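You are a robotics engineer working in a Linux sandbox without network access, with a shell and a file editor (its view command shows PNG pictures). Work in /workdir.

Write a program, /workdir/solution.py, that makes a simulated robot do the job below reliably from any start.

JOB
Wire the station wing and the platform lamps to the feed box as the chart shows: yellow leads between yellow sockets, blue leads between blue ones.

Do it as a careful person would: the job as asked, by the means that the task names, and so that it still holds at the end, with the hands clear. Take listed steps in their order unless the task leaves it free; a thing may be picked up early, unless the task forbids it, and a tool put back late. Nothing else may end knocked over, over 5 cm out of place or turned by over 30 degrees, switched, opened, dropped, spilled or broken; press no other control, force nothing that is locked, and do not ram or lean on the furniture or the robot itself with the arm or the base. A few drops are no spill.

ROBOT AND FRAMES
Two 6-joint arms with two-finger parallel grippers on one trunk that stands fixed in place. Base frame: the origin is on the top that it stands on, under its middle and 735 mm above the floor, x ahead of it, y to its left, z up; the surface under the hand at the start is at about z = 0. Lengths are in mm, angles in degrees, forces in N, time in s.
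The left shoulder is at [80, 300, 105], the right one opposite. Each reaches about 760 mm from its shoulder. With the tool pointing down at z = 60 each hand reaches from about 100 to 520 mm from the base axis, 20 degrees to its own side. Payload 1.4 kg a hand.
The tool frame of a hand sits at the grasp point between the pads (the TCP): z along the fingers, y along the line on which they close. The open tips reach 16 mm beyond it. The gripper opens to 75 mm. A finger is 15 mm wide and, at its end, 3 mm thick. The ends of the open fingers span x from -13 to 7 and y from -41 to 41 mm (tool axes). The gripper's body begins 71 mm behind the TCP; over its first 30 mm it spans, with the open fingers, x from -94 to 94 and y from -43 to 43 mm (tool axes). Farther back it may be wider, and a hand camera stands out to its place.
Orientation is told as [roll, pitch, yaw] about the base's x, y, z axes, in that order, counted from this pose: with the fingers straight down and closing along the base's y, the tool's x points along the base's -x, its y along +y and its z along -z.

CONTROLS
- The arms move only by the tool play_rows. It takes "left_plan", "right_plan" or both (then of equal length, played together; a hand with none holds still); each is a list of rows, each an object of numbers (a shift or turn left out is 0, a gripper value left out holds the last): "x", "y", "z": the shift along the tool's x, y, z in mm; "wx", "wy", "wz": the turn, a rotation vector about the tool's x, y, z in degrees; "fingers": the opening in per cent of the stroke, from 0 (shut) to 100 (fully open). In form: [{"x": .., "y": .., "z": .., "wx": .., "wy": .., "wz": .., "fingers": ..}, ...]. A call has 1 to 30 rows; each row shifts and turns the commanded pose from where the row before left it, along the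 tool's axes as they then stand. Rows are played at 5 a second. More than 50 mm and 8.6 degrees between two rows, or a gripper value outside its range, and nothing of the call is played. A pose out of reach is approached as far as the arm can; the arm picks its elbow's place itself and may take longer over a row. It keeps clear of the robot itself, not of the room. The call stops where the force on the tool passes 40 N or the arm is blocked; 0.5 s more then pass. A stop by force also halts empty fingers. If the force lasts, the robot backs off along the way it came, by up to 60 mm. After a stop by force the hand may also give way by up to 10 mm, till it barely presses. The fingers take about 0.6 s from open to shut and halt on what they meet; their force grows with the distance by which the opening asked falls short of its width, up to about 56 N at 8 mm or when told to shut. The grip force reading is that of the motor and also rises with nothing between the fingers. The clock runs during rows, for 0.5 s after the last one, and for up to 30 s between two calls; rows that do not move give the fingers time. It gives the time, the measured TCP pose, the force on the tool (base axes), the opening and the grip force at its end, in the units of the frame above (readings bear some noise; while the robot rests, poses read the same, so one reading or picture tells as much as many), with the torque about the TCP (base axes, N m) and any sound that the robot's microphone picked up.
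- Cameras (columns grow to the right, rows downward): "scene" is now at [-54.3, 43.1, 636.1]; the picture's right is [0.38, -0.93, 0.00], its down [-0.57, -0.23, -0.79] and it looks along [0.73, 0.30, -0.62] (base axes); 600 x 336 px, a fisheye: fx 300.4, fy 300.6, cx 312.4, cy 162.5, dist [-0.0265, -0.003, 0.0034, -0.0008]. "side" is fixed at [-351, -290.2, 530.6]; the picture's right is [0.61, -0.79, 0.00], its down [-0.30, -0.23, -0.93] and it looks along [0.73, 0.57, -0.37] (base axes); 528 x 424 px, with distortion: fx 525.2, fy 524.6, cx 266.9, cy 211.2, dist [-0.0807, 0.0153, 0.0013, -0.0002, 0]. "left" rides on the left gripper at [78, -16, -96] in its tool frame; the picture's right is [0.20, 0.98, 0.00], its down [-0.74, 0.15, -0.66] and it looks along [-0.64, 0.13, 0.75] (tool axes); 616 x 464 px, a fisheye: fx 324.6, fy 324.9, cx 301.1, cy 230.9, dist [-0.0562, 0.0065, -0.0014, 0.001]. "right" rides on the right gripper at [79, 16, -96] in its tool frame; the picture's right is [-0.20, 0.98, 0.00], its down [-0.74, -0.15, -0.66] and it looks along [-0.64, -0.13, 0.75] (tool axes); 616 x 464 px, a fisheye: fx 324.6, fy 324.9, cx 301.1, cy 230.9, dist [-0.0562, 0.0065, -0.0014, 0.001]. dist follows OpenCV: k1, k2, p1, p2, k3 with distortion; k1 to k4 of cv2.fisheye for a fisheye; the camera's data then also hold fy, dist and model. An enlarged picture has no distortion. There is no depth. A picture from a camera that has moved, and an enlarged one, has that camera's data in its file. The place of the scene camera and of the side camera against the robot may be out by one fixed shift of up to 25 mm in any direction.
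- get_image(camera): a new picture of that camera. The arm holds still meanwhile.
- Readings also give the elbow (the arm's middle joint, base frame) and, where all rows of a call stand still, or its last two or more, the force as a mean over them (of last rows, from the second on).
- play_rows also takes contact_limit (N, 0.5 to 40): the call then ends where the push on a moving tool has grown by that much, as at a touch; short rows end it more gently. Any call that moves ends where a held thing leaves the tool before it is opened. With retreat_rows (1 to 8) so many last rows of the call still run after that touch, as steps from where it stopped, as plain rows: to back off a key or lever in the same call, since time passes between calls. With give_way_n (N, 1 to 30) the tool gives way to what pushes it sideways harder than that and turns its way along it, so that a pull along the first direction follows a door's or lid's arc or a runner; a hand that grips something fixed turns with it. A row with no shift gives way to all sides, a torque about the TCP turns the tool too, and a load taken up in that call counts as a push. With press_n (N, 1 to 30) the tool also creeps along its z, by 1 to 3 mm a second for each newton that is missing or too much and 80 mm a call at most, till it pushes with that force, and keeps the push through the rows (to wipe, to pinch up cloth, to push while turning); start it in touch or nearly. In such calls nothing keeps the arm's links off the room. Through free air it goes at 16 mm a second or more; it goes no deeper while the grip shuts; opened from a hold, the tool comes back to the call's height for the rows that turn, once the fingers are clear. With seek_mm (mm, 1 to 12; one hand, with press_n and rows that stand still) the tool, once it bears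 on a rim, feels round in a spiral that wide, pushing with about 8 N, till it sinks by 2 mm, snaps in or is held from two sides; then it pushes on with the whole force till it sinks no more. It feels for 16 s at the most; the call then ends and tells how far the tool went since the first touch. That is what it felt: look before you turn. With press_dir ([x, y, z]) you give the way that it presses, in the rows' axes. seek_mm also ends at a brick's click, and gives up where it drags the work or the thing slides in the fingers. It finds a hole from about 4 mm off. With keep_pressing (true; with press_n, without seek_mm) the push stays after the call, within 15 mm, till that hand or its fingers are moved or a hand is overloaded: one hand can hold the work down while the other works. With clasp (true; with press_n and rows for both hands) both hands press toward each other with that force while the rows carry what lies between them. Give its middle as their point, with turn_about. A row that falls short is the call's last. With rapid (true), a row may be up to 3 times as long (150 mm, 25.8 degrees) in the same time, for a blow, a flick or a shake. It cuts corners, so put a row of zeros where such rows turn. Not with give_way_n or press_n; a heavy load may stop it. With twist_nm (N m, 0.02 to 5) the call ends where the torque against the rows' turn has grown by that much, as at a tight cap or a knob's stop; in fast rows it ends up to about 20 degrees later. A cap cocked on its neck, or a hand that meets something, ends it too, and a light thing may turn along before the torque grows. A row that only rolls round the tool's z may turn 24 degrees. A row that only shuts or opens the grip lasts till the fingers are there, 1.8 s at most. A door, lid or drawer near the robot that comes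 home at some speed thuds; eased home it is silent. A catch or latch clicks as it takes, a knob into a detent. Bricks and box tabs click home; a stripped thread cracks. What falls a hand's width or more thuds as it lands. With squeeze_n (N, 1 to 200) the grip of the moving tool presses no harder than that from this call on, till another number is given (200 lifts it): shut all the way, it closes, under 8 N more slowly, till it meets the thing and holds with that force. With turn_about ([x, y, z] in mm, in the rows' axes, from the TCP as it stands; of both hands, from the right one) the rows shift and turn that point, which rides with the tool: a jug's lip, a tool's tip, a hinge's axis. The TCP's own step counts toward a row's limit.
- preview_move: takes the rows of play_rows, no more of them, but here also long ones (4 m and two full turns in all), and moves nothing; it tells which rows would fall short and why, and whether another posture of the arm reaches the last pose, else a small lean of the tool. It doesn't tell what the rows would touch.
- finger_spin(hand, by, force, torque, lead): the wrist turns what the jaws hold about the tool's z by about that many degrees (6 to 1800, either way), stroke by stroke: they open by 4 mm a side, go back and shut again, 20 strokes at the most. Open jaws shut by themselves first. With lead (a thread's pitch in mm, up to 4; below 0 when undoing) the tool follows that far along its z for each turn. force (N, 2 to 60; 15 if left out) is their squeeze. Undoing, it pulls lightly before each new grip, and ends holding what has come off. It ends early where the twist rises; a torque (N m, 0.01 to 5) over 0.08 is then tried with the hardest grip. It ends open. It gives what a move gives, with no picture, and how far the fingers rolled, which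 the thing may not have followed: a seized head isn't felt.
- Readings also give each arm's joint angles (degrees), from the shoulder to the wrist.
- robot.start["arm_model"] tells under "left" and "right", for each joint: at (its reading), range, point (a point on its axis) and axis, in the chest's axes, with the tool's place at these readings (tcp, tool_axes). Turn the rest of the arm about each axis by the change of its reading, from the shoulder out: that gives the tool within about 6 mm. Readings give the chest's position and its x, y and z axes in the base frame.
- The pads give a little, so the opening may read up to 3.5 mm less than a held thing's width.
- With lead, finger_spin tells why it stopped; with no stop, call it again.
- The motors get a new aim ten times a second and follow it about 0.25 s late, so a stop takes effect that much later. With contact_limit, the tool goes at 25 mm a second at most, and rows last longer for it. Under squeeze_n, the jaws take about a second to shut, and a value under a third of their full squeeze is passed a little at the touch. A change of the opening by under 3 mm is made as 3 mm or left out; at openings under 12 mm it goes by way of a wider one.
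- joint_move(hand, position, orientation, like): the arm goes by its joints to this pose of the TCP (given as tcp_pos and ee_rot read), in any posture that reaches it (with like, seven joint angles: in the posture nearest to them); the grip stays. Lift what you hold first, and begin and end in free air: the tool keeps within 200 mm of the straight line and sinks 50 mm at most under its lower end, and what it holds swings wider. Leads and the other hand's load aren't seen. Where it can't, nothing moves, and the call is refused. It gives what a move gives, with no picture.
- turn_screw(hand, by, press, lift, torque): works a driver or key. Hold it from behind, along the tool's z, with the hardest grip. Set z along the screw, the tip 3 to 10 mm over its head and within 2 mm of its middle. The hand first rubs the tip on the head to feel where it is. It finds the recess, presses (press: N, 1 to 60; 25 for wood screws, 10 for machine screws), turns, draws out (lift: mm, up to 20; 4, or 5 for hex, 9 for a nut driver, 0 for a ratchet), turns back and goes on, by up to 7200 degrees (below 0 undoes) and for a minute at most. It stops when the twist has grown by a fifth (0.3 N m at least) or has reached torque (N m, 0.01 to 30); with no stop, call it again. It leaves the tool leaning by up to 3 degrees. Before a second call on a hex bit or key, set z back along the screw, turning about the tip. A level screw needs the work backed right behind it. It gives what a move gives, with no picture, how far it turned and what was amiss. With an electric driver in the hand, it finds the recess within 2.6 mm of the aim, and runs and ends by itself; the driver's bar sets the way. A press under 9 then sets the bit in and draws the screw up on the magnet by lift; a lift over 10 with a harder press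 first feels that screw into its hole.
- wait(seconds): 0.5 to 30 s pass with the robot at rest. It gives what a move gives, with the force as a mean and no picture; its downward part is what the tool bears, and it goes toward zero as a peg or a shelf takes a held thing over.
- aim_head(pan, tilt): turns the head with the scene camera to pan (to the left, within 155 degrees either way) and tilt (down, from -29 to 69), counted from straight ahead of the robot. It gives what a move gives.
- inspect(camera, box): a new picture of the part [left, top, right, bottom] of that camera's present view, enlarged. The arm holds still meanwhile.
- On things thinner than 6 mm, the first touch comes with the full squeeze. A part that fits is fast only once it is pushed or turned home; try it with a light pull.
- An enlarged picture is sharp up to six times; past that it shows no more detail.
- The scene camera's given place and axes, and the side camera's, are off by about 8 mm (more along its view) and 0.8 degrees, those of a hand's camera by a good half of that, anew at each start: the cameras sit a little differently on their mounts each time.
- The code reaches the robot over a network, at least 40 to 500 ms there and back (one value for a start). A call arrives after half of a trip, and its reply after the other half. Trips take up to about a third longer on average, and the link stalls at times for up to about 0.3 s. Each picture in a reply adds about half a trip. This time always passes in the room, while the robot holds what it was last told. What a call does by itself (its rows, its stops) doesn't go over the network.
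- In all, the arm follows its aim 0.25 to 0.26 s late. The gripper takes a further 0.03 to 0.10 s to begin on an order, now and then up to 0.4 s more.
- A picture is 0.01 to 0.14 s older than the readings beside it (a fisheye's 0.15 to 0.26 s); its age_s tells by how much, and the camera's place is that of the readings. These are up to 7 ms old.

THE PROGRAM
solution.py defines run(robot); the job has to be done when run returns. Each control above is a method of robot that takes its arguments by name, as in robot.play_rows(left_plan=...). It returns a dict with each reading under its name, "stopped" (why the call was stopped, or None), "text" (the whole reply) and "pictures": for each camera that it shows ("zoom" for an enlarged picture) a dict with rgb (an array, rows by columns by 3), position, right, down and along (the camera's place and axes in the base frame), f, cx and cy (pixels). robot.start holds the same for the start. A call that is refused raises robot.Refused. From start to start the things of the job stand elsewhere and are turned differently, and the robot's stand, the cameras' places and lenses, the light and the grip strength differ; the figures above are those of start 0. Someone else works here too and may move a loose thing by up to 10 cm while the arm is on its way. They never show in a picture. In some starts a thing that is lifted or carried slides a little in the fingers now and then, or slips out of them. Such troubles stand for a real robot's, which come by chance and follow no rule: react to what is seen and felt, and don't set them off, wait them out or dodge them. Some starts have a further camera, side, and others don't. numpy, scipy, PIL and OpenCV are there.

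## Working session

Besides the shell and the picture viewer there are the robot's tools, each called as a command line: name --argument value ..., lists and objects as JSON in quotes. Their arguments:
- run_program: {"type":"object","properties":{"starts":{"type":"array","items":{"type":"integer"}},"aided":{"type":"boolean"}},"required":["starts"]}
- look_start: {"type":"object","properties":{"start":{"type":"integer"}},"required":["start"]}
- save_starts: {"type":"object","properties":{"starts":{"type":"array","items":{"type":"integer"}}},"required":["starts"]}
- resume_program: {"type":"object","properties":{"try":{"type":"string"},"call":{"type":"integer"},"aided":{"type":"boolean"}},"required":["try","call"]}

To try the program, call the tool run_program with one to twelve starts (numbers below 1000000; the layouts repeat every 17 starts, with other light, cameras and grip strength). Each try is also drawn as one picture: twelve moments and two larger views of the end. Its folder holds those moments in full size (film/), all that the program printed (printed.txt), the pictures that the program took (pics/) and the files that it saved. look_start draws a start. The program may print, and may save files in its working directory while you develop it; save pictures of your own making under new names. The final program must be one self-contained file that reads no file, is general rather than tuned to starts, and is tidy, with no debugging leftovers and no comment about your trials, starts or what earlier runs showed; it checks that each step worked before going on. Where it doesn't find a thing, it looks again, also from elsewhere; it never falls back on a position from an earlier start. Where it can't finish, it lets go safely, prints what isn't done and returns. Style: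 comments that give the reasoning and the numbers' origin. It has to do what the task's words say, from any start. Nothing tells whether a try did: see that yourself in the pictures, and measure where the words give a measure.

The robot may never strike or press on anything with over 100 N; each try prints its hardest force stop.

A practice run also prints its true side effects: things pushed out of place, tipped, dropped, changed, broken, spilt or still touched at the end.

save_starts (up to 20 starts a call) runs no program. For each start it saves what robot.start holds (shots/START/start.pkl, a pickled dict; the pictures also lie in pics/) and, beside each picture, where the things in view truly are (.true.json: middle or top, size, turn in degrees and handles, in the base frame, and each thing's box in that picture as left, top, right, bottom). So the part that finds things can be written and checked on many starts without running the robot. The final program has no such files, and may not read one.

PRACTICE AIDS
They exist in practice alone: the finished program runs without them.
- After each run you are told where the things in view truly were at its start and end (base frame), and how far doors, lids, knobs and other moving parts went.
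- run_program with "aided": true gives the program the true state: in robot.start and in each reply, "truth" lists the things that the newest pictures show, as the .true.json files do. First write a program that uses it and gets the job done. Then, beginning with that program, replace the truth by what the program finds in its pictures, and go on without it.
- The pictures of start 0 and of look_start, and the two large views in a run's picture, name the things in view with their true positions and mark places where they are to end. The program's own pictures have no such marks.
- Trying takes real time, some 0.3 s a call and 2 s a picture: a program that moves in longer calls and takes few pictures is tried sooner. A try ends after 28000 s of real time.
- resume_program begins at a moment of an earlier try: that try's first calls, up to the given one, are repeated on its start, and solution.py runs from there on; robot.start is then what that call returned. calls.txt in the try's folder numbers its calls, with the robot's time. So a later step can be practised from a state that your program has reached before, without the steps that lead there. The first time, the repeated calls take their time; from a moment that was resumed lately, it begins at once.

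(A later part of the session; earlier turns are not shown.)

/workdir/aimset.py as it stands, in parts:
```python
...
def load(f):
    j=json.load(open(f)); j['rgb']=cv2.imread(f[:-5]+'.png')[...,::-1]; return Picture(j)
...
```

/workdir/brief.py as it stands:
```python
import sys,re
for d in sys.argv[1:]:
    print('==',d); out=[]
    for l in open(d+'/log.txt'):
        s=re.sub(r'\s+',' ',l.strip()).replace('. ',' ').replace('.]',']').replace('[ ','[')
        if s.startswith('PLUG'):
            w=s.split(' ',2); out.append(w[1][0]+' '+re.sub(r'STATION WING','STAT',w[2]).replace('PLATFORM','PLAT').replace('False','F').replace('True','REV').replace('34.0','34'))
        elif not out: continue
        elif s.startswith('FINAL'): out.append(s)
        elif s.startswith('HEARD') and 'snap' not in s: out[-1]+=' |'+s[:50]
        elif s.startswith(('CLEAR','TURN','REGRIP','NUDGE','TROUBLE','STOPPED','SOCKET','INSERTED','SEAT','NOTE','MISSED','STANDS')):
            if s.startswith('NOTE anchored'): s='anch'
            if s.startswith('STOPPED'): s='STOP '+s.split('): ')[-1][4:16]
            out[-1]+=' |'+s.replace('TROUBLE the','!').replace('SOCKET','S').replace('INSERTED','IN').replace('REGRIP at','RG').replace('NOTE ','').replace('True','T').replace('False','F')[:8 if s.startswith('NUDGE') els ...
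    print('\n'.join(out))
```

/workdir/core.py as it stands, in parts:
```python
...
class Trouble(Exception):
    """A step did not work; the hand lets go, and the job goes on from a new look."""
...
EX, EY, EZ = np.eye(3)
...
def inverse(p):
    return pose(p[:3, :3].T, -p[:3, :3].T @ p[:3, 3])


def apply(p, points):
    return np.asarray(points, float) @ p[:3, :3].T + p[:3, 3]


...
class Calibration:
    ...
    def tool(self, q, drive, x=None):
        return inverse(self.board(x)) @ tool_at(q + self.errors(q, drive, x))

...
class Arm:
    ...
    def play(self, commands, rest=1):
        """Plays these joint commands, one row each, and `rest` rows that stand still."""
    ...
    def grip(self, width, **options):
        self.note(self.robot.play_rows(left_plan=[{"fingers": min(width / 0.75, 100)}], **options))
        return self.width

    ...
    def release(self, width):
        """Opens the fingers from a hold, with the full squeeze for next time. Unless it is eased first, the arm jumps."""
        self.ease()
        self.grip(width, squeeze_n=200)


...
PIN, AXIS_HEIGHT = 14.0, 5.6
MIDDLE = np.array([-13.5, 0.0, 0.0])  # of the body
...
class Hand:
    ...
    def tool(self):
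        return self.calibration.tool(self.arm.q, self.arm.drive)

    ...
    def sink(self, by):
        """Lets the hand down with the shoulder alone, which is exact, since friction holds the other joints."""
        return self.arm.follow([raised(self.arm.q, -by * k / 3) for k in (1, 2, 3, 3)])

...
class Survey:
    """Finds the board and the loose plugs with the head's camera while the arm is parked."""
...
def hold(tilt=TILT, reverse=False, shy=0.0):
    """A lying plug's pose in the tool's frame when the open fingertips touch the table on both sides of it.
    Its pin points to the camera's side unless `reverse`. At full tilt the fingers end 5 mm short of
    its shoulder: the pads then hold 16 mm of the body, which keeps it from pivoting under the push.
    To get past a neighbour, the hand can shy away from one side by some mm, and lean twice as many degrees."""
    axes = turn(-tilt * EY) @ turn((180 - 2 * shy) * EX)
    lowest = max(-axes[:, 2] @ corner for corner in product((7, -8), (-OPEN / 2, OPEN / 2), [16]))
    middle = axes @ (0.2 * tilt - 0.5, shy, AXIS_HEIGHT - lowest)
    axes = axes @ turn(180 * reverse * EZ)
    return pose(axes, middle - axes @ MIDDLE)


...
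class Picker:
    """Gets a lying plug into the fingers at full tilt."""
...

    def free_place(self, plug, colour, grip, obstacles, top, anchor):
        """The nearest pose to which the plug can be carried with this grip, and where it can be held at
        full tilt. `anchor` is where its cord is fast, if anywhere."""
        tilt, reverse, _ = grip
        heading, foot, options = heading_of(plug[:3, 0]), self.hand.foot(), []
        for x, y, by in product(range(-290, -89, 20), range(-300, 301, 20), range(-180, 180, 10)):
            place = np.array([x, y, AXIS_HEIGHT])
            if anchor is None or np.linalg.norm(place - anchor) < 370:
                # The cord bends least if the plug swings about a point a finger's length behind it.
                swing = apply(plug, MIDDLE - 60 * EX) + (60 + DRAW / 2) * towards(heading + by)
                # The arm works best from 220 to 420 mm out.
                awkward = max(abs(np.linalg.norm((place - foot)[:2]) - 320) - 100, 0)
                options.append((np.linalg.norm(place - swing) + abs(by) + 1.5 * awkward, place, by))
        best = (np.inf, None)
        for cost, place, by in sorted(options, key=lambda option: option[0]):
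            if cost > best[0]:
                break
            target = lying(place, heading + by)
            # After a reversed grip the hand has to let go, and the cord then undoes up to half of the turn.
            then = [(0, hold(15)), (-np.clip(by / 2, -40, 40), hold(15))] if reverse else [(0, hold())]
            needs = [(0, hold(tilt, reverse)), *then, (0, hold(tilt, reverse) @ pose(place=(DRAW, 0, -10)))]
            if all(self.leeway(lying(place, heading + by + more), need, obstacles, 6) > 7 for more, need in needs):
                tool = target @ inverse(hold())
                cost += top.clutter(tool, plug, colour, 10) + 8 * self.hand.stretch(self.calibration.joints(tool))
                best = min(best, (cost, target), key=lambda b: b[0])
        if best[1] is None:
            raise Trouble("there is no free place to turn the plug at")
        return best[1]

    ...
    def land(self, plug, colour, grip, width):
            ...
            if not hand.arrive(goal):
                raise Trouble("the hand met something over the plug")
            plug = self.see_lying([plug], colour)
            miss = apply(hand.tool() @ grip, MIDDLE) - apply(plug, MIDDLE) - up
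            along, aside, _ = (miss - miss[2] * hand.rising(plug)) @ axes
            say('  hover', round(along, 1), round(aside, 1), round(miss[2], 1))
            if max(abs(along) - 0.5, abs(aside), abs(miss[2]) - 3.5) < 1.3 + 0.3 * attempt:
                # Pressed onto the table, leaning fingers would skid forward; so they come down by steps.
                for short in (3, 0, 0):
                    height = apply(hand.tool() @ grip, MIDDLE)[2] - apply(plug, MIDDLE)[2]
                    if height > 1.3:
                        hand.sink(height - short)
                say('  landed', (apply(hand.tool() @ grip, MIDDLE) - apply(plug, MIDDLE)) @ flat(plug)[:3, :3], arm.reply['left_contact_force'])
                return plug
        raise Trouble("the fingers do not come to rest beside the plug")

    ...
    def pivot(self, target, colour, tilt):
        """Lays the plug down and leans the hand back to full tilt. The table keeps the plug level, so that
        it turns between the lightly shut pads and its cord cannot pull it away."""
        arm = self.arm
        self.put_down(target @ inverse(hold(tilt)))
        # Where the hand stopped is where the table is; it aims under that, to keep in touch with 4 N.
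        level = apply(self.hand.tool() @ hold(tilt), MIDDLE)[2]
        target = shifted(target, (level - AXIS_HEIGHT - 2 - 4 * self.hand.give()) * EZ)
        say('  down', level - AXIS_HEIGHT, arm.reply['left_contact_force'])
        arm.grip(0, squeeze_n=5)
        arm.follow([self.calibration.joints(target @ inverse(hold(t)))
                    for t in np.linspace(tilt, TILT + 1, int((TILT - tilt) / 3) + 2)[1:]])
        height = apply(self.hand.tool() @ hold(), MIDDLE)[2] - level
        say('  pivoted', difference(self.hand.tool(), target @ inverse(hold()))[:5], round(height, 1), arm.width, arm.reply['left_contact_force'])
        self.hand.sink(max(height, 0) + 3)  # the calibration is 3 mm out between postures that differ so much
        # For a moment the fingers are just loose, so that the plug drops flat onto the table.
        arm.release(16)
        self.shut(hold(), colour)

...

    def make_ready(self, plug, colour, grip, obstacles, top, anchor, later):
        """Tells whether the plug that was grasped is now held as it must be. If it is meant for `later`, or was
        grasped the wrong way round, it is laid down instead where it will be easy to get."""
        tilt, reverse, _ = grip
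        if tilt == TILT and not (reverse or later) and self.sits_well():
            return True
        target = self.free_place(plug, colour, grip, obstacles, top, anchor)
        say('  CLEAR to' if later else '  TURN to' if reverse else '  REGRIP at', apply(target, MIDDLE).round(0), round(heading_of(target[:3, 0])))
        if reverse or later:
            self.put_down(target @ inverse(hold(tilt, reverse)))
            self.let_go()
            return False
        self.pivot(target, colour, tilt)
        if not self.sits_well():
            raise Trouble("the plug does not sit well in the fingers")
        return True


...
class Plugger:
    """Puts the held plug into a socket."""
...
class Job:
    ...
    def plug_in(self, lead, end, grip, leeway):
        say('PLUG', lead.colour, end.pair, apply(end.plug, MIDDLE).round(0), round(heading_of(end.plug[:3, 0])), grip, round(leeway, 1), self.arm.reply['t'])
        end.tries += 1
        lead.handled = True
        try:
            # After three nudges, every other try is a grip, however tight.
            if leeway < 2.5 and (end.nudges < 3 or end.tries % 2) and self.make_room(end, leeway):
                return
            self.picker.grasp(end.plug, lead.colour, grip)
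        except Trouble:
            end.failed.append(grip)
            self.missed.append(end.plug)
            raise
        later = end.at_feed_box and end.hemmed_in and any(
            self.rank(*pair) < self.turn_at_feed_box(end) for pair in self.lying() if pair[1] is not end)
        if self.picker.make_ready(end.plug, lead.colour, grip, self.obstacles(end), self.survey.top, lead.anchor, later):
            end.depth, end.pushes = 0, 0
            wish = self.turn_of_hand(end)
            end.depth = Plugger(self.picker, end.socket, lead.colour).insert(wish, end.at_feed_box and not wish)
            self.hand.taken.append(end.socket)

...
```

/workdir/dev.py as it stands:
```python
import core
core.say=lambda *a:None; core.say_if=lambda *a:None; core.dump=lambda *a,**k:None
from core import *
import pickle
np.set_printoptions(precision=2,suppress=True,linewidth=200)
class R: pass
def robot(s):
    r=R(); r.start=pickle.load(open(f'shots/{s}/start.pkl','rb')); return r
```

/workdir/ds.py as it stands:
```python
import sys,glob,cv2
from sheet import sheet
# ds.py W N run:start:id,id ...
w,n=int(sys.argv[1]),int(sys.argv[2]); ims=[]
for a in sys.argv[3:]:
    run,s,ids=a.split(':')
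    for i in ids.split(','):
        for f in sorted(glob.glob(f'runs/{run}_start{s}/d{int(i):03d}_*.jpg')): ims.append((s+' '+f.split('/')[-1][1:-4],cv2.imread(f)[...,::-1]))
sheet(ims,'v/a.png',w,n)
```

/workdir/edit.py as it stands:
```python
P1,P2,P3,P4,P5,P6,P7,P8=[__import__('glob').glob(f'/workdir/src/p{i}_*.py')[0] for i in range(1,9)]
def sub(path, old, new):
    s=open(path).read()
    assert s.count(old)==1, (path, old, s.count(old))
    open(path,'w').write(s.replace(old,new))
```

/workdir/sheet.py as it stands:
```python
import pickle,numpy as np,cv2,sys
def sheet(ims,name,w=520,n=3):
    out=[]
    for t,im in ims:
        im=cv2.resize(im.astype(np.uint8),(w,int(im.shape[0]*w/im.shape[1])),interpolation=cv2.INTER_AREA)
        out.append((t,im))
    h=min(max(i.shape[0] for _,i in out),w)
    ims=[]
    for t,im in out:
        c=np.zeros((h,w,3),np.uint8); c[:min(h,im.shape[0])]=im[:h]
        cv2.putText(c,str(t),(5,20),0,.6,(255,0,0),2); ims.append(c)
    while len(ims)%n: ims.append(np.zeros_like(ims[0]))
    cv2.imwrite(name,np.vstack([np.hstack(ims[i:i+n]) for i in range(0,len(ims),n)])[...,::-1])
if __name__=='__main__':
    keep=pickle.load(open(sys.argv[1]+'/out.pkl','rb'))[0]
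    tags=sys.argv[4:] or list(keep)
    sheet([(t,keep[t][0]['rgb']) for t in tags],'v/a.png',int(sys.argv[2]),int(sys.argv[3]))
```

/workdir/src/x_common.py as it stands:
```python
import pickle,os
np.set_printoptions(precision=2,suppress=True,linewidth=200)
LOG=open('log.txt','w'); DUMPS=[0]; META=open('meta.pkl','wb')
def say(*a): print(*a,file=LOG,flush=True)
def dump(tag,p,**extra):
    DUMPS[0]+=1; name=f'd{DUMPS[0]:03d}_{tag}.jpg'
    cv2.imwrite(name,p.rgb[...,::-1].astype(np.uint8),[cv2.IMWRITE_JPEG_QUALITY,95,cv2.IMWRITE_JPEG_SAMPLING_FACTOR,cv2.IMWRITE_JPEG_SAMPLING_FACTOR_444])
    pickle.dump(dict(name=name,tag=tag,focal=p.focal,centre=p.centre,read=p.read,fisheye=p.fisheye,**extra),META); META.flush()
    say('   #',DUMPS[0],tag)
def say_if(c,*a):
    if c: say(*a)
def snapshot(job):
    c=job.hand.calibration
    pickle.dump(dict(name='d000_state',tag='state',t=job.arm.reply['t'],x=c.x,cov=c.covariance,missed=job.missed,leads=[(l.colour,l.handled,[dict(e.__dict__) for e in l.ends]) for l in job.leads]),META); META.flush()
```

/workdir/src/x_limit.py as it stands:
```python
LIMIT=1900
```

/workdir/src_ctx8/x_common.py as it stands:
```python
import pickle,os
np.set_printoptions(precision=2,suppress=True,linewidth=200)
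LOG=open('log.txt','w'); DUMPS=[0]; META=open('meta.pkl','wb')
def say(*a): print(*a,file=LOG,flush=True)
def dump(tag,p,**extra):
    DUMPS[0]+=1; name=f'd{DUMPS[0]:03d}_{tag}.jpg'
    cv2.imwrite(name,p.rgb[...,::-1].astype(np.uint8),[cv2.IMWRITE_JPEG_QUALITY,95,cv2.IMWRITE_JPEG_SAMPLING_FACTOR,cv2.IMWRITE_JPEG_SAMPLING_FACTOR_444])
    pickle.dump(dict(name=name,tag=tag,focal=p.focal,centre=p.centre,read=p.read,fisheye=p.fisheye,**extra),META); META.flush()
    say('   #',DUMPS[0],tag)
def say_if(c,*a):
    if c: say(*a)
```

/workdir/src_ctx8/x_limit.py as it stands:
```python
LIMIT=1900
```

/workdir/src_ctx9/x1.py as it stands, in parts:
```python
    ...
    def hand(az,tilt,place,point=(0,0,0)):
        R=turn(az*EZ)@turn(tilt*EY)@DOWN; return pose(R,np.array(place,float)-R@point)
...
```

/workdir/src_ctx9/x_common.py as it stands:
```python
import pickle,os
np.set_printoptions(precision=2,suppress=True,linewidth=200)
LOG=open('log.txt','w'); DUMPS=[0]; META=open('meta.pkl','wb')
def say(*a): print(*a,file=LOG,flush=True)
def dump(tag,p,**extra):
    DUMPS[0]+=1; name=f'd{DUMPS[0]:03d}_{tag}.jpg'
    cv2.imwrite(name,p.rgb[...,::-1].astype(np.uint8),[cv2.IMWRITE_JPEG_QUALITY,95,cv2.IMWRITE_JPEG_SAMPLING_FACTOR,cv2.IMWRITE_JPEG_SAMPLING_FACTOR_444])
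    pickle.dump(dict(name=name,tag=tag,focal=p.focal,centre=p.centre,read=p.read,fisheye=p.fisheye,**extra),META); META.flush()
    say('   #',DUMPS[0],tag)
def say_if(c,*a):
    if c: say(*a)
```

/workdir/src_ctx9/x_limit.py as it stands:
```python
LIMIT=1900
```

```bash
cd /workdir && cat > lnd.py <<'EOF'
import sys,re,glob
from dev import *
nums=lambda s:[float(x) for x in re.findall(r'-?\d+\.?\d*(?:e-?\d+)?',s)]
R={}
for d in sys.argv[1:]:
    L=[l.strip() for l in open(d+'/log.txt')]
    for i,l in enumerate(L):
        if l.startswith('PLUG'): p=nums(l.split('[')[1]); rev='True' in l
        if l.startswith('landed') and not rev:
            h=next((x for x in L[i:i+12] if x.startswith(('held','TROUBLE','stroke'))),'')
            if h.startswith('held') and len(nums(h))>6:
                nom=apply(inverse(hold())@hold(p[4]),MIDDLE)-MIDDLE
                R.setdefault(p[4],[]).append([*nums(l)[:3],*(np.array(nums(h)[3:6])-nom),*nom])
for t in sorted(R):
    a=np.array(R[t]); print(t,len(a),'landed',a[:,:3].mean(0).round(1),a[:,:3].std(0).round(1),'held-nominal',a[:,3:6].mean(0).round(1),a[:,3:6].std(0).round(1),'nominal',a[0,6:].round(1))
EOF
python3 lnd.py runs/031_start*
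```

```text
-25.0 6 landed [-1.5  0.2  2. ] [1.2 1.  1.4] held-nominal [ 2.6 -0.9  0.2] [1.5 0.9 1. ] nominal [ 1.  -0.   1.3]
-15.0 8 landed [-1.5  0.6  2.1] [1.2 0.4 1.6] held-nominal [ 2.5 -0.8 -0.4] [1.2 0.6 1.3] nominal [ 0.2 -0.   1.8]
-5.0 10 landed [-1.2 -0.1  1.5] [1.3 1.2 0.8] held-nominal [ 1.9 -0.6 -0.2] [1.  0.3 0.8] nominal [-0.6 -0.   2.7]
5.0 20 landed [-1.  -0.2  1.7] [1.  0.8 1.2] held-nominal [ 1.8 -0.6 -0.8] [1.2 0.3 1.2] nominal [-0.5 -0.   2.7]
15.0 37 landed [-0.9 -0.1  1.4] [1.2 1.  1.1] held-nominal [ 1.4 -0.4 -0.7] [1.3 0.4 1. ] nominal [-0.1 -0.   1.7]
25.0 1 landed [-0.8 -0.9  0.7] [0. 0. 0.] held-nominal [ 0.4 -0.7 -0. ] [0. 0. 0.] nominal [ 0.1 -0.   0.7]
34.0 36 landed [-1.   1.3  0.2] [1.7 1.2 0.7] held-nominal [ 0.9 -0.5 -0.3] [1.5 0.4 1.5] nominal [0. 0. 0.]
```

```bash
cd /workdir && python3 - <<'EOF'
from edit import *
sub(P7,"middle = axes @ (0.2 * tilt - 0.5, shy,","middle = axes @ (0.24 * tilt - 1.9, shy,")
sub(P7,"for short in (3, 0, 0):","for short in (3, 0, -2):")
sub(P7,"""        # For a moment the fingers are just loose, so that the plug drops flat onto the table.
        arm.release(16)
""","""        # For a moment the fingers are just loose, so that both they and the plug come down flat on the table.
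        arm.release(16)
        self.hand.sink(5)
""")
sub(P7,'''    def free_place(self, plug, colour, grip, obstacles, top, anchor):
        """The nearest pose to which the plug can be carried with this grip, and where it can be held at
        full tilt. `anchor` is where its cord is fast, if anywhere."""''','''    def free_place(self, plug, colour, grip, obstacles, top, anchor, socket):
        """The nearest pose to which the plug can be carried with this grip, and where it can be held at
        full tilt. `anchor` is where its cord is fast, if anywhere, and `socket` where it is to go."""''')
sub(P7,"""                options.append((np.linalg.norm(place - swing) + abs(by) + 1.5 * awkward, place, by))
""","""                # If the plug then has to come back by 250 mm, its cord curls up under it and lands on the socket.
                astray = max(abs(y - socket[1]) - 220, 0)
                options.append((np.linalg.norm(place - swing) + abs(by) + 1.5 * awkward + 3 * astray, place, by))
""")
sub(P7,"def make_ready(self, plug, colour, grip, obstacles, top, anchor, later):","def make_ready(self, plug, colour, grip, obstacles, top, anchor, socket, later):")
sub(P7,"target = self.free_place(plug, colour, grip, obstacles, top, anchor)","target = self.free_place(plug, colour, grip, obstacles, top, anchor, socket)")
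sub(P8,"self.survey.top, lead.anchor, later):","self.survey.top, lead.anchor, end.socket, later):")
EOF
cat > src/x_drop.py <<'EOF'
RNG = np.random.default_rng(int.from_bytes(os.urandom(4), 'little')); STAGE = [None]
_aim, _see_held = Plugger.aim, Picker.see_held
def aim(self, home):
    STAGE[0] = RNG.integers(3) if RNG.random() < DROP else None
    try: _aim(self, home)
    finally: STAGE[0] = None
def see_held(self, colour, close=None):
    if STAGE[0] is not None:
        STAGE[0] -= 1
        if STAGE[0] < 0:
            say('NOTE dropped at', apply(self.hand.tool() @ self.held, PIN * EX).round(0)); self.arm.grip(17); self.arm.play([self.arm.command], 3); self.arm.grip(0)
            self.held = None; raise Trouble('test drop')
    _see_held(self, colour, close)
Plugger.aim, Picker.see_held, DROP = aim, see_held, 0.45
EOF
echo '{"runs":["031_start144","031_start147","031_start138","031_start151"],"steps":3}' > resume.json; python3 build.py src/x_common.py src/x_limit.py src/x_resume.py
```

```text
(no output)
```

resume_program --try "031_start138" --call 66

```text
start 138: the program ran to its end; ended at 330 s after 185 calls; force stops 0; side effects: none; picture: runs/034_start138/film.png
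truly, at the start (base frame, mm): yellow lead middle [517.0, 452.0, 2.0]; yellow plug middle [386.0, 371.0, 6.0], turned 129.0 degrees; yellow plug middle [411.0, 340.0, 6.0], turned 129.0 degrees; yellow lead middle [258.0, 97.0, 2.0]; yellow plug middle [358.0, 215.0, 6.0], turned 132.0 degrees; yellow plug middle [385.0, 185.0, 6.0], turned 132.0 degrees; blue lead middle [575.0, 396.0, 2.0]; blue plug middle [449.0, 311.0, 6.0], turned 123.0 degrees; blue plug middle [471.0, 277.0, 6.0], turned 123.0 degrees; blue lead middle [117.0, 154.0, 2.0]; blue plug middle [253.0, 227.0, 6.0], turned 111.0 degrees; blue plug middle [267.0, 190.0, 6.0], turned 111.0 degrees; scatter jar middle [543.0, -168.0, 396.0], turned -147.0 degrees; wiring chart middle [641.0, 22.0, 133.0], turned -136.0 degrees; model goods van middle [556.0, -153.0, 527.0], turned 43.0 degrees; scatter jar middle [618.0, -93.0, 396.0], turned -138.0 degrees
truly, at the end (base frame, mm): yellow lead middle [517.0, 452.0, 2.0]; yellow plug middle [386.0, 371.0, 6.0], turned 129.0 degrees; yellow plug middle [411.0, 340.0, 6.0], turned 129.0 degrees; yellow lead middle [269.0, 47.0, 30.0]; yellow plug middle [357.0, 215.0, 6.0], turned 138.0 degrees; yellow plug middle [349.0, 50.0, 52.0], turned -135.0 degrees; blue lead middle [626.0, 395.0, 32.0]; blue plug middle [446.0, 309.0, 6.0], turned 126.0 degrees; blue plug middle [628.0, 330.0, 52.0], turned 61.0 degrees; blue lead middle [228.0, 32.0, 37.0]; blue plug middle [249.0, 234.0, 6.0], turned 162.0 degrees; blue plug middle [325.0, 26.0, 52.0], turned -134.0 degrees; scatter jar middle [543.0, -168.0, 396.0], turned -147.0 degrees; model goods van middle [556.0, -153.0, 527.0], turned 43.0 degrees; scatter jar middle [618.0, -93.0, 396.0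], turned -138.0 degrees
```

```bash
cd /workdir && python3 brief.py runs/034_start138 | cut -c1-200; python3 piv3.py runs/034_start138 | cut -c1-170
```

```text
== runs/034_start138
b STAT [-74 51 6] -102 (5, F, 0) 14.1 91.1 |RG [-170 0 6] 178 |S 197.8 0 |IN T 12.4 199.6 |SEAT 197.8 12.4 26 45 |SEATED F 13.2 230.4
b PLAT [-158 -160 6] 66 (15, F, 0) 18.4 234.1 |RG [-150 -120 6] 86 |S -231.8 0 |IN T 13.8 322.7
FINAL [('Sb', 13.2), ('Wb', 0.0), ('Pb', 13.8), ('Lb', 0.0), ('Sy', 0.0), ('Wy', 0.0), ('Py', 13.8), ('Ly', 0.0)]
138      tilt   5 turn  -80 way 109 |   0.0 -30.0   0.0  -0.3  -1.8   2.4 11.3 | dn  -1.3 pv   1.1  12.3 |   0.0  -6.0  -0.0   0.7  -1.9   1.9   0.8  11.6 6 7
138      tilt  15 turn   20 way  41 |  -0.0 -19.0   0.0  -0.6  -0.9   2.4 11.4 | dn  -2.3 pv   0.4  12.3 |  -1.0   3.0   0.0  -1.0  -0.9   1.0   0.9  11.4 37 38
```

```bash
cd /workdir && python3 -c "
import json,glob
print(str(json.load(open(sorted(glob.glob('shots/0/pics/*scene*.true.json')+glob.glob('shots/0/*scene*.true.json'))[0])))[:500])" ; cat >> src/x_drop.py <<'EOF'
_look = Survey.look
def look(self):
    _look(self)
    with suppress(Exception):
        truth = self.robot.get_image(camera="scene")["truth"]; to = inverse(self.board)
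        odd = [(t['name'][0], apply(to, t['middle']).round(0).tolist()) for t in truth if 'plug' in t['name']]
        say_if(True, 'TRUTH', [o for o in odd if not (abs(o[1][2] - 52) < 1.1 and abs(o[1][0]) < 22) and (o[1][2] > 7 or o[1][0] > -45)])
Survey.look = look
EOF
echo "LIMIT=1700" > src/x_limit.py; python3 build.py src/x_common.py src/x_limit.py src/x_drop.py
```

```text
{'time_s': 0.0, 'things': [{'name': 'yellow lead', 'centre': [552.0, 424.0, 3.0], 'corners': [[424.0, 400.0, 6.0], [437.0, 360.0, 6.0], [663.0, 448.0, 2.0], [651.0, 476.0, 2.0]], 'top_z': 6.0, 'box': [254, 173, 277, 210]}, {'name': 'yellow plug', 'centre': [402.0, 391.0, 6.0], 'size': [13.0, 11.0, 49.0], 'yaw': 114.0, 'tilt': 90, 'foot_top_z': [0.0, 11.0]}, {'name': 'yellow plug', 'centre': [415.0, 352.0, 6.0], 'size': [13.0, 11.0, 49.0], 'yaw': 111.0, 'tilt': 90, 'foot_top_z': [0.0, 11.0]}, {'n
```

```bash
cd /workdir && sed -i "s/apply(to, t\['middle'\])/apply(to, t['centre'])/; s/for t in truth if 'plug' in t\['name'\]/for t in (truth['things'] if isinstance(truth, dict) else truth) if 'plug' in t['name']/" src/x_drop.py && python3 build.py src/x_common.py src/x_limit.py src/x_drop.py && tail -12 solution.py
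```

```text
            say('NOTE dropped at', apply(self.hand.tool() @ self.held, PIN * EX).round(0)); self.arm.grip(17); self.arm.play([self.arm.command], 3); self.arm.grip(0)
            self.held = None; raise Trouble('test drop')
    _see_held(self, colour, close)
Plugger.aim, Picker.see_held, DROP = aim, see_held, 0.45
_look = Survey.look
def look(self):
    _look(self)
    with suppress(Exception):
        truth = self.robot.get_image(camera="scene")["truth"]; to = inverse(self.board)
        odd = [(t['name'][0], apply(to, t['centre']).round(0).tolist()) for t in (truth['things'] if isinstance(truth, dict) else truth) if 'plug' in t['name']]
        say_if(True, 'TRUTH', [o for o in odd if not (abs(o[1][2] - 52) < 1.1 and abs(o[1][0]) < 22) and (o[1][2] > 7 or o[1][0] > -45)])
Survey.look = look
```

run_program --starts '[136,137,139,140,143,148]' --aided true

```text
start 136: the program ran to its end; ended at 1707 s after 1357 calls; force stops 4, the hardest at 43 N; side effects: none; picture: runs/035_start136/film.png
truly, at the start (base frame, mm): yellow lead middle [552.0, 424.0, 3.0]; yellow plug middle [402.0, 391.0, 6.0], turned 114.0 degrees; yellow plug middle [415.0, 352.0, 6.0], turned 111.0 degrees; yellow lead middle [331.0, 86.0, 16.0]; yellow plug middle [389.0, 219.0, 6.0], turned 161.0 degrees; yellow plug middle [427.0, 205.0, 6.0], turned 161.0 degrees; blue lead middle [569.0, 482.0, 3.0]; blue plug middle [507.0, 344.0, 6.0], turned 153.0 degrees; blue plug middle [541.0, 328.0, 6.0], turned 159.0 degrees; blue lead middle [248.0, 166.0, 2.0]; blue plug middle [283.0, 316.0, 6.0], turned 159.0 degrees; blue plug middle [321.0, 302.0, 6.0], turned 159.0 degrees; scatter jar middle [543.0, -168.0, 396.0], turned -147.0 degrees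; model goods van middle [556.0, -153.0, 527.0], turned 43.0 degrees; wiring chart middle [640.0, 8.0, 133.0], turned -135.0 degrees; scatter jar middle [618.0, -93.0, 396.0], turned -138.0 degrees
truly, at the end (base frame, mm): yellow lead middle [525.0, 294.0, 41.0]; yellow plug middle [445.0, 147.0, 52.0], turned 85.0 degrees; yellow plug middle [652.0, 354.0, 52.0], turned 60.0 degrees; yellow lead middle [282.0, 59.0, 25.0]; yellow plug middle [349.0, 50.0, 52.0], turned -163.0 degrees; yellow plug middle [391.0, -4.0, 29.0], turned 104.0 degrees; blue lead middle [548.0, 262.0, 54.0]; blue plug middle [422.0, 123.0, 52.0], turned -178.0 degrees; blue plug middle [629.0, 330.0, 52.0], turned 48.0 degrees; blue lead middle [390.0, 127.0, 48.0]; blue plug middle [532.0, 233.0, 52.0], turned -136.0 degrees; blue plug middle [325.0, 26.0, 52.0], turned -136.0 degrees; scatter jar middle [543.0, -168.0, 396.0], turned -147.0 degrees; model goods van middle [556.0, -153.0, 527.0], turned 43.0 degrees; scatter jar middle [618.0, -93.0, 396.0], turned -138.0 degrees
Not plugged in: yellow at LAMPS

start 137: the program ran to its end; ended at 1742 s after 1207 calls; force stops 6, the hardest at 49 N; side effects: none; picture: runs/035_start137/film.png
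truly, at the start (base frame, mm): yellow lead middle [569.0, 508.0, 2.0]; yellow plug middle [450.0, 409.0, 6.0], turned 137.0 degrees; yellow plug middle [480.0, 382.0, 6.0], turned 137.0 degrees; yellow lead middle [291.0, 66.0, 3.0]; yellow plug middle [369.0, 181.0, 6.0], turned 164.0 degrees; yellow plug middle [407.0, 171.0, 6.0], turned 164.0 degrees; blue lead middle [578.0, 371.0, 2.0]; blue plug middle [473.0, 276.0, 6.0], turned 114.0 degrees; blue plug middle [486.0, 241.0, 6.0], turned 122.0 degrees; blue lead middle [258.0, 116.0, 2.0]; blue plug middle [294.0, 266.0, 6.0], turned 159.0 degrees; blue plug middle [331.0, 252.0, 6.0], turned 159.0 degrees; scatter jar middle [543.0, -168.0, 396.0], turned -147.0 degrees; wiring chart middle [665.0, 34.0, 133.0], turned -135.0 degrees; model goods van middle [556.0, -153.0, 527.0], turned 43.0 degrees; scatter jar middle [618.0, -93.0, 396.0], turned -138.0 degrees
truly, at the end (base frame, mm): yellow lead middle [503.0, 278.0, 43.0]; yellow plug middle [445.0, 147.0, 53.0], turned 73.0 degrees; yellow plug middle [655.0, 329.0, 47.0], turned -147.0 degrees; yellow lead middle [287.0, 4.0, 32.0]; yellow plug middle [349.0, 50.0, 52.0], turned -136.0 degrees; yellow plug middle [431.0, 36.0, 28.0], turned 152.0 degrees; blue lead middle [510.0, 281.0, 29.0]; blue plug middle [422.0, 123.0, 52.0], turned 83.0 degrees; blue plug middle [644.0, 295.0, 20.0], turned 144.0 degrees; blue lead middle [247.0, 35.0, 24.0]; blue plug middle [324.0, 26.0, 52.0], turned -166.0 degrees; blue plug middle [355.0, 8.0, 15.0], turned 152.0 degrees; scatter jar middle [543.0, -168.0, 396.0], turned -147.0 degrees; model goods van middle [556.0, -153.0, 527.0], turned 43.0 degrees; scatter jar middle [618.0, -93.0, 396.0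], turned -138.0 degrees
Not plugged in: blue at STATION WING, yellow at STATION WING, blue at LAMPS, yellow at LAMPS

start 139: the program ran to its end; ended at 1178 s after 902 calls; force stops 1, the hardest at 42 N; side effects: none; picture: runs/035_start139/film.png
truly, at the start (base frame, mm): yellow lead middle [492.0, 466.0, 2.0]; yellow plug middle [369.0, 372.0, 6.0], turned 135.0 degrees; yellow plug middle [397.0, 344.0, 6.0], turned 135.0 degrees; yellow lead middle [262.0, 58.0, 2.0]; yellow plug middle [349.0, 172.0, 6.0], turned 156.0 degrees; yellow plug middle [385.0, 156.0, 6.0], turned 156.0 degrees; blue lead middle [562.0, 360.0, 2.0]; blue plug middle [437.0, 292.0, 6.0], turned 105.0 degrees; blue plug middle [447.0, 253.0, 6.0], turned 105.0 degrees; blue lead middle [224.0, 166.0, 2.0]; blue plug middle [287.0, 307.0, 6.0], turned 148.0 degrees; blue plug middle [321.0, 287.0, 6.0], turned 148.0 degrees; scatter jar middle [543.0, -168.0, 396.0], turned -147.0 degrees; wiring chart middle [622.0, 1.0, 133.0], turned -135.0 degrees; model goods van middle [556.0, -153.0, 527.0], turned 43.0 degrees; scatter jar middle [618.0, -93.0, 396.0], turned -138.0 degrees
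truly, at the end (base frame, mm): yellow lead middle [549.0, 294.0, 53.0]; yellow plug middle [446.0, 147.0, 52.0], turned 24.0 degrees; yellow plug middle [653.0, 354.0, 52.0], turned 65.0 degrees; yellow lead middle [414.0, 152.0, 47.0]; yellow plug middle [580.0, 233.0, 46.0], turned 163.0 degrees; yellow plug middle [349.0, 50.0, 52.0], turned -135.0 degrees; blue lead middle [531.0, 283.0, 48.0]; blue plug middle [422.0, 123.0, 52.0], turned 86.0 degrees; blue plug middle [629.0, 330.0, 52.0], turned 45.0 degrees; blue lead middle [391.0, 175.0, 30.0]; blue plug middle [532.0, 234.0, 52.0], turned -136.0 degrees; blue plug middle [302.0, -1.0, 15.0], turned 22.0 degrees; scatter jar middle [543.0, -168.0, 396.0], turned -147.0 degrees; model goods van middle [556.0, -153.0, 527.0], turned 43.0 degrees; scatter jar middle [618.0, -93.0, 396.0], turned -138.0 degrees
Not plugged in: blue at PLATFORM, yellow at LAMPS

start 140: the program ran to its end; ended at 1715 s after 1144 calls; force stops 0; side effects: none; picture: runs/035_start140/film.png
truly, at the start (base frame, mm): yellow lead middle [261.0, 655.0, 2.0]; yellow plug middle [225.0, 504.0, 6.0], turned 174.0 degrees; yellow plug middle [265.0, 500.0, 6.0], turned 174.0 degrees; yellow lead middle [347.0, 164.0, 2.0]; yellow plug middle [333.0, 308.0, 6.0], turned -163.0 degrees; yellow plug middle [372.0, 319.0, 6.0], turned -163.0 degrees; blue lead middle [350.0, 573.0, 2.0]; blue plug middle [339.0, 439.0, 6.0], turned 149.0 degrees; blue plug middle [352.0, 418.0, 6.0], turned 142.0 degrees; blue lead middle [205.0, 195.0, 2.0]; blue plug middle [198.0, 349.0, 6.0], turned 175.0 degrees; blue plug middle [237.0, 346.0, 6.0], turned 175.0 degrees
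truly, at the end (base frame, mm): yellow lead middle [360.0, 488.0, 33.0]; yellow plug middle [411.0, 319.0, 52.0], turned 132.0 degrees; yellow plug middle [411.0, 612.0, 52.0], turned 93.0 degrees; yellow lead middle [345.0, 247.0, 31.0]; yellow plug middle [359.0, 438.0, 13.0], turned -133.0 degrees; yellow plug middle [411.0, 182.0, 52.0], turned -89.0 degrees; blue lead middle [356.0, 471.0, 17.0]; blue plug middle [289.0, 299.0, 9.0], turned 106.0 degrees; blue plug middle [445.0, 605.0, 15.0], turned -172.0 degrees; blue lead middle [376.0, 257.0, 40.0]; blue plug middle [365.0, 273.0, 10.0], turned 53.0 degrees; blue plug middle [411.0, 148.0, 52.0], turned -93.0 degrees; scatter jar middle [703.0, 271.0, 396.0], turned -93.0 degrees; scatter jar middle [703.0, 377.0, 396.0], turned -84.0 degrees; model goods van middle [702.0, 323.0, 527.0], turned 90.0 degrees; scatter jar middle [703.0, 165.0, 396.0], turned -102.0 degrees
Not plugged in: blue at STATION WING, yellow at STATION WING, blue at WING, blue at LAMPS, yellow at LAMPS

start 143: the program ran to its end; ended at 1123 s after 848 calls; force stops 0; side effects: none; picture: runs/035_start143/film.png
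truly, at the start (base frame, mm): yellow lead middle [250.0, 306.0, 2.0]; yellow plug middle [179.0, 169.0, 6.0], turned 160.0 degrees; yellow plug middle [216.0, 156.0, 6.0], turned 160.0 degrees; yellow lead middle [338.0, -89.0, 2.0]; yellow plug middle [299.0, 50.0, 6.0], turned -153.0 degrees; yellow plug middle [335.0, 69.0, 6.0], turned -153.0 degrees; blue lead middle [341.0, 318.0, 2.0]; blue plug middle [287.0, 173.0, 6.0], turned 167.0 degrees; blue plug middle [326.0, 164.0, 6.0], turned 167.0 degrees; blue lead middle [128.0, -75.0, 2.0]; blue plug middle [197.0, 63.0, 6.0], turned 146.0 degrees; blue plug middle [230.0, 40.0, 6.0], turned 146.0 degrees; wiring chart middle [635.0, 29.0, 133.0], turned -90.0 degrees; scatter jar middle [703.0, 265.0, 396.0], turned -102.0 degrees; scatter jar middle [703.0, 371.0, 396.0], turned -93.0 degrees; scatter jar middle [703.0, 159.0, 396.0], turned -75.0 degrees
truly, at the end (base frame, mm): yellow lead middle [367.0, 187.0, 48.0]; yellow plug middle [411.0, 19.0, 52.0], turned 61.0 degrees; yellow plug middle [411.0, 312.0, 52.0], turned 93.0 degrees; yellow lead middle [387.0, -26.0, 58.0]; yellow plug middle [411.0, 175.0, 52.0], turned -131.0 degrees; yellow plug middle [411.0, -118.0, 52.0], turned -88.0 degrees; blue lead middle [381.0, 175.0, 56.0]; blue plug middle [411.0, -15.0, 52.0], turned 91.0 degrees; blue plug middle [411.0, 278.0, 52.0], turned 92.0 degrees; blue lead middle [377.0, -35.0, 46.0]; blue plug middle [411.0, 141.0, 52.0], turned -130.0 degrees; blue plug middle [411.0, -152.0, 52.0], turned -93.0 degrees; scatter jar middle [703.0, 265.0, 396.0], turned -102.0 degrees; model goods van middle [702.0, 299.0, 527.0], turned 88.0 degrees; scatter jar middle [703.0, 371.0, 396.0],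 turned -93.0 degrees; scatter jar middle [703.0, -135.0, 396.0], turned -102.0 degrees
All eight plugs are home.

start 148: the program ran to its end; ended at 1722 s after 1233 calls; force stops 0; side effects: none; picture: runs/035_start148/film.png
truly, at the start (base frame, mm): yellow lead middle [148.0, 565.0, 2.0]; yellow plug middle [185.0, 415.0, 6.0], turned -158.0 degrees; yellow plug middle [222.0, 430.0, 6.0], turned -158.0 degrees; yellow lead middle [280.0, 206.0, 3.0]; yellow plug middle [313.0, 348.0, 6.0], turned 167.0 degrees; yellow plug middle [348.0, 351.0, 6.0], turned 164.0 degrees; blue lead middle [326.0, 648.0, 2.0]; blue plug middle [294.0, 497.0, 6.0], turned 175.0 degrees; blue plug middle [333.0, 493.0, 6.0], turned 175.0 degrees; blue lead middle [282.0, 183.0, 3.0]; blue plug middle [209.0, 321.0, 6.0], turned -166.0 degrees; blue plug middle [249.0, 332.0, 6.0], turned -162.0 degrees
truly, at the end (base frame, mm): yellow lead middle [371.0, 497.0, 49.0]; yellow plug middle [411.0, 319.0, 52.0], turned 130.0 degrees; yellow plug middle [411.0, 612.0, 52.0], turned 91.0 degrees; yellow lead middle [379.0, 283.0, 37.0]; yellow plug middle [436.0, 480.0, 59.0], turned -157.0 degrees; yellow plug middle [448.0, 145.0, 15.0], turned 157.0 degrees; blue lead middle [371.0, 476.0, 39.0]; blue plug middle [409.0, 244.0, 26.0], turned 171.0 degrees; blue plug middle [411.0, 578.0, 52.0], turned 92.0 degrees; blue lead middle [395.0, 266.0, 54.0]; blue plug middle [411.0, 441.0, 52.0], turned -91.0 degrees; blue plug middle [411.0, 148.0, 52.0], turned -91.0 degrees; scatter jar middle [703.0, 165.0, 396.0], turned -102.0 degrees; scatter jar middle [703.0, 271.0, 396.0], turned -93.0 degrees; model goods van middle [702.0, 185.0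, 527.0], turned 88.0 degrees
Not plugged in: blue at WING, yellow at PLATFORM, yellow at LAMPS
```

```bash
cd /workdir; cat > drops.py <<'EOF'
import sys,re,ast
for d in sys.argv[1:]:
    L=[l.strip() for l in open(d+'/log.txt')]; last=[]; print('==',d)
    for i,l in enumerate(L):
        if l.startswith('PLUG'): plug=' '.join(l.split()[1:3])[:11]; 
        if l.startswith('TRUTH'): last=ast.literal_eval(l[6:])
        if l.startswith('NOTE dropped'):
            j=next((k for k in range(i,len(L)) if L[k].startswith('TRUTH')),None)
            new=[o for o in ast.literal_eval(L[j][6:]) if not any(o[0]==p[0] and max(abs(a-b) for a,b in zip(o[1],p[1]))<8 for p in last)]
            sid=[x.split()[1] for x in L[i:j+1] if x.endswith('survey')]
            print(plug,l[16:],'->',[(o[0],*map(int,o[1])) for o in new],sid)
EOF
python3 drops.py runs/035_start*; python3 piv3.py runs/035_start* | awk '{b+=($2=="BAD")} END{print b, NR}'; python3 piv3.py runs/035_start* | grep BAD | cut -c1-160
```

```text
== runs/035_start136
yellow PLAT [ -27. -199.   70.] -> [('y', -62, -190, 15)] ['31']
yellow PLAT [   2. -197.   45.] -> [('y', 52, -188, 27)] ['69']
blue WING [ -0. -97.  43.] -> [('b', -3, -109, 47)] ['115']
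yellow LAMP [10. 91. 74.] -> [('y', 26, 63, 52), ('y', 59, -216, 27)] ['142']
blue WING [  2. -92.  49.] -> [('b', -17, -112, 47)] ['188']
== runs/035_start137
yellow PLAT [   1. -197.   46.] -> [('y', 57, -146, 27)] ['20']
yellow STAT [ -1. 234.  49.] -> [('y', -3, 218, 47)] ['37']
blue STATIO [ -2. 199.  54.] -> [('b', 0, 161, 23)] ['45']
blue PLATFO [   1. -233.   46.] -> [('b', 47, -178, 28)] ['55']
yellow WING [-21. -74.  74.] -> [('y', -21, -53, 47), ('y', 7, 212, 48)] ['91']
blue LAMPS [ 1. 61. 44.] -> [('b', -11, 66, 63), ('b', 25, -214, 15)] ['120']
== runs/035_start139
blue PLATFO [   1. -233.   43.] -> [('b', 17, -265, 47)] ['70']
yellow LAMP [ 1. 96. 46.] -> [('y', 35, 82, 46)] ['129']
== runs/035_start140
yellow PLAT [ -25. -195.   76.] -> [('y', -62, -179, 11)] ['21']
blue STATIO [-24. 200.  73.] -> [] ['27']
blue STATIO [  0. 201.  50.] -> [('b', 24, 179, 65)] ['96']
blue WING [  0. -94.  43.] -> [('b', 42, -103, 49), ('b', 56, 205, 15)] ['129']
blue LAMPS [ 2. 62. 48.] -> [('b', 23, 26, 49)] ['141']
yellow LAMP [12. 97. 79.] -> [('y', 49, 71, 48)] ['149']
blue WING [ -22. -111.   80.] -> [('y', -18, 18, 19), ('b', -23, -124, 14)] ['175']
== runs/035_start143
blue PLATFO [ -28. -231.   81.] -> [('b', -84, -203, 8)] ['48']
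yellow WING [ -0. -64.  48.] -> [] ['130']
blue WING [ -1. -99.  50.] -> [('b', 17, -108, 49)] ['142']
== runs/035_start148
yellow PLAT [ -26. -197.   73.] -> [] ['7']
yellow PLAT [ -29. -200.   75.] -> [] ['31']
yellow PLAT [  -0. -197.   46.] -> [('y', 28, -197, 47)] ['39']
blue WING [ -0. -94.  46.] -> [('b', 3, -99, 62)] ['92']
yellow LAMP [10. 95. 72.] -> [('y', 30, 97, 59), ('y', 42, -238, 15)] ['129']
11 52
136  BAD tilt  15 turn    0 way  56 |   0.0 -16.0   0.0  -1.0   0.1   1.8 11.4 | dn  -0.2 pv   0.4  12.3 |   2.0 -11.0   0.0  -6.3   0.1   2.0   0.9  11.7 162 1
136  BAD tilt  34 turn  -10 way  29 |   5.0 -10.0   1.0  -0.2   0.2   1.3 11.4 | dn   0.4 pv   0.4  12.3 |   9.0 -10.0   1.0  -1.6   0.3   2.5   0.8  11.4 169 1
136  BAD tilt  -5 turn  -30 way 188 |  28.0 -38.0  10.0  -0.0   0.0   1.1 9.9 | dn   1.9 pv  32.7  10.8 |  214
136  BAD tilt  15 turn    0 way  41 |  30.0 -22.0   7.0   1.5   0.1   3.8 9.9 | dn  -0.2 pv   0.7  10.8 |  -2.0 -10.0  -0.0   1.0   0.1   1.1   0.8  11.4 220 22
137  BAD tilt  15 turn   20 way  42 |  33.0 -18.0   5.0  -0.7  -0.5   1.9 10.4 | dn  -0.3 pv   2.2  10.9 |   2.0   3.0  -0.0  -6.1  -0.4   1.3   0.9  11.7 158 1
137  BAD tilt   5 turn    0 way  57 |  -0.0 -28.0  -0.0  -1.0  -0.4   3.2 11.4 | dn  -1.2 pv   2.7  12.2 |  199
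140  BAD tilt -25 turn   10 way  94 |   3.0 -59.0   1.0   1.0  -2.6  -1.0 11.3 | dn  -0.3 pv   1.2  12.4 |   3.0  -2.0  -2.0  -2.9  -1.7   5.8   0.5  11.7 11 12
140  BAD tilt   5 turn   30 way 117 |   0.0 -30.0  -0.0  -2.6  -1.3   2.6 11.5 | dn  -1.0 pv   1.5  12.4 |  -2.0 -10.0  -1.0  -2.5  -1.3   2.4   0.6  11.7 47 48
140  BAD tilt  15 turn  -10 way  54 |  -9.0 -11.0  -2.0   4.1   0.5   6.8 11.0 | dn   2.5 pv  -2.3  10.8 |  32.0  -8.0   1.0   1.5  -1.1   3.0   0.6  10.1 160 1
143  BAD tilt -25 turn    0 way 115 |  25.0 -47.0  12.0  -0.4  -1.2  -2.3 10.0 | dn   2.5 pv   0.4  10.8 |   1.0   0.0  -0.0  -6.8  -1.0   0.9   0.9  11.9 180 1
148  BAD tilt  34 turn  -30 way  74 |   1.0  -1.0  -0.0   7.4  -0.2   0.2 11.8 | dn  -0.3 pv   0.3  12.0 |  -1.0   3.0   2.0   7.8   0.1  -0.6   0.9  11.8 101 1
```

```bash
cd /workdir && python3 ds.py 480 4 035:136:69,115,142 035:137:20,37,45,55,120 035:139:70,129 035:140:96,129
```

```text
(no output)
```

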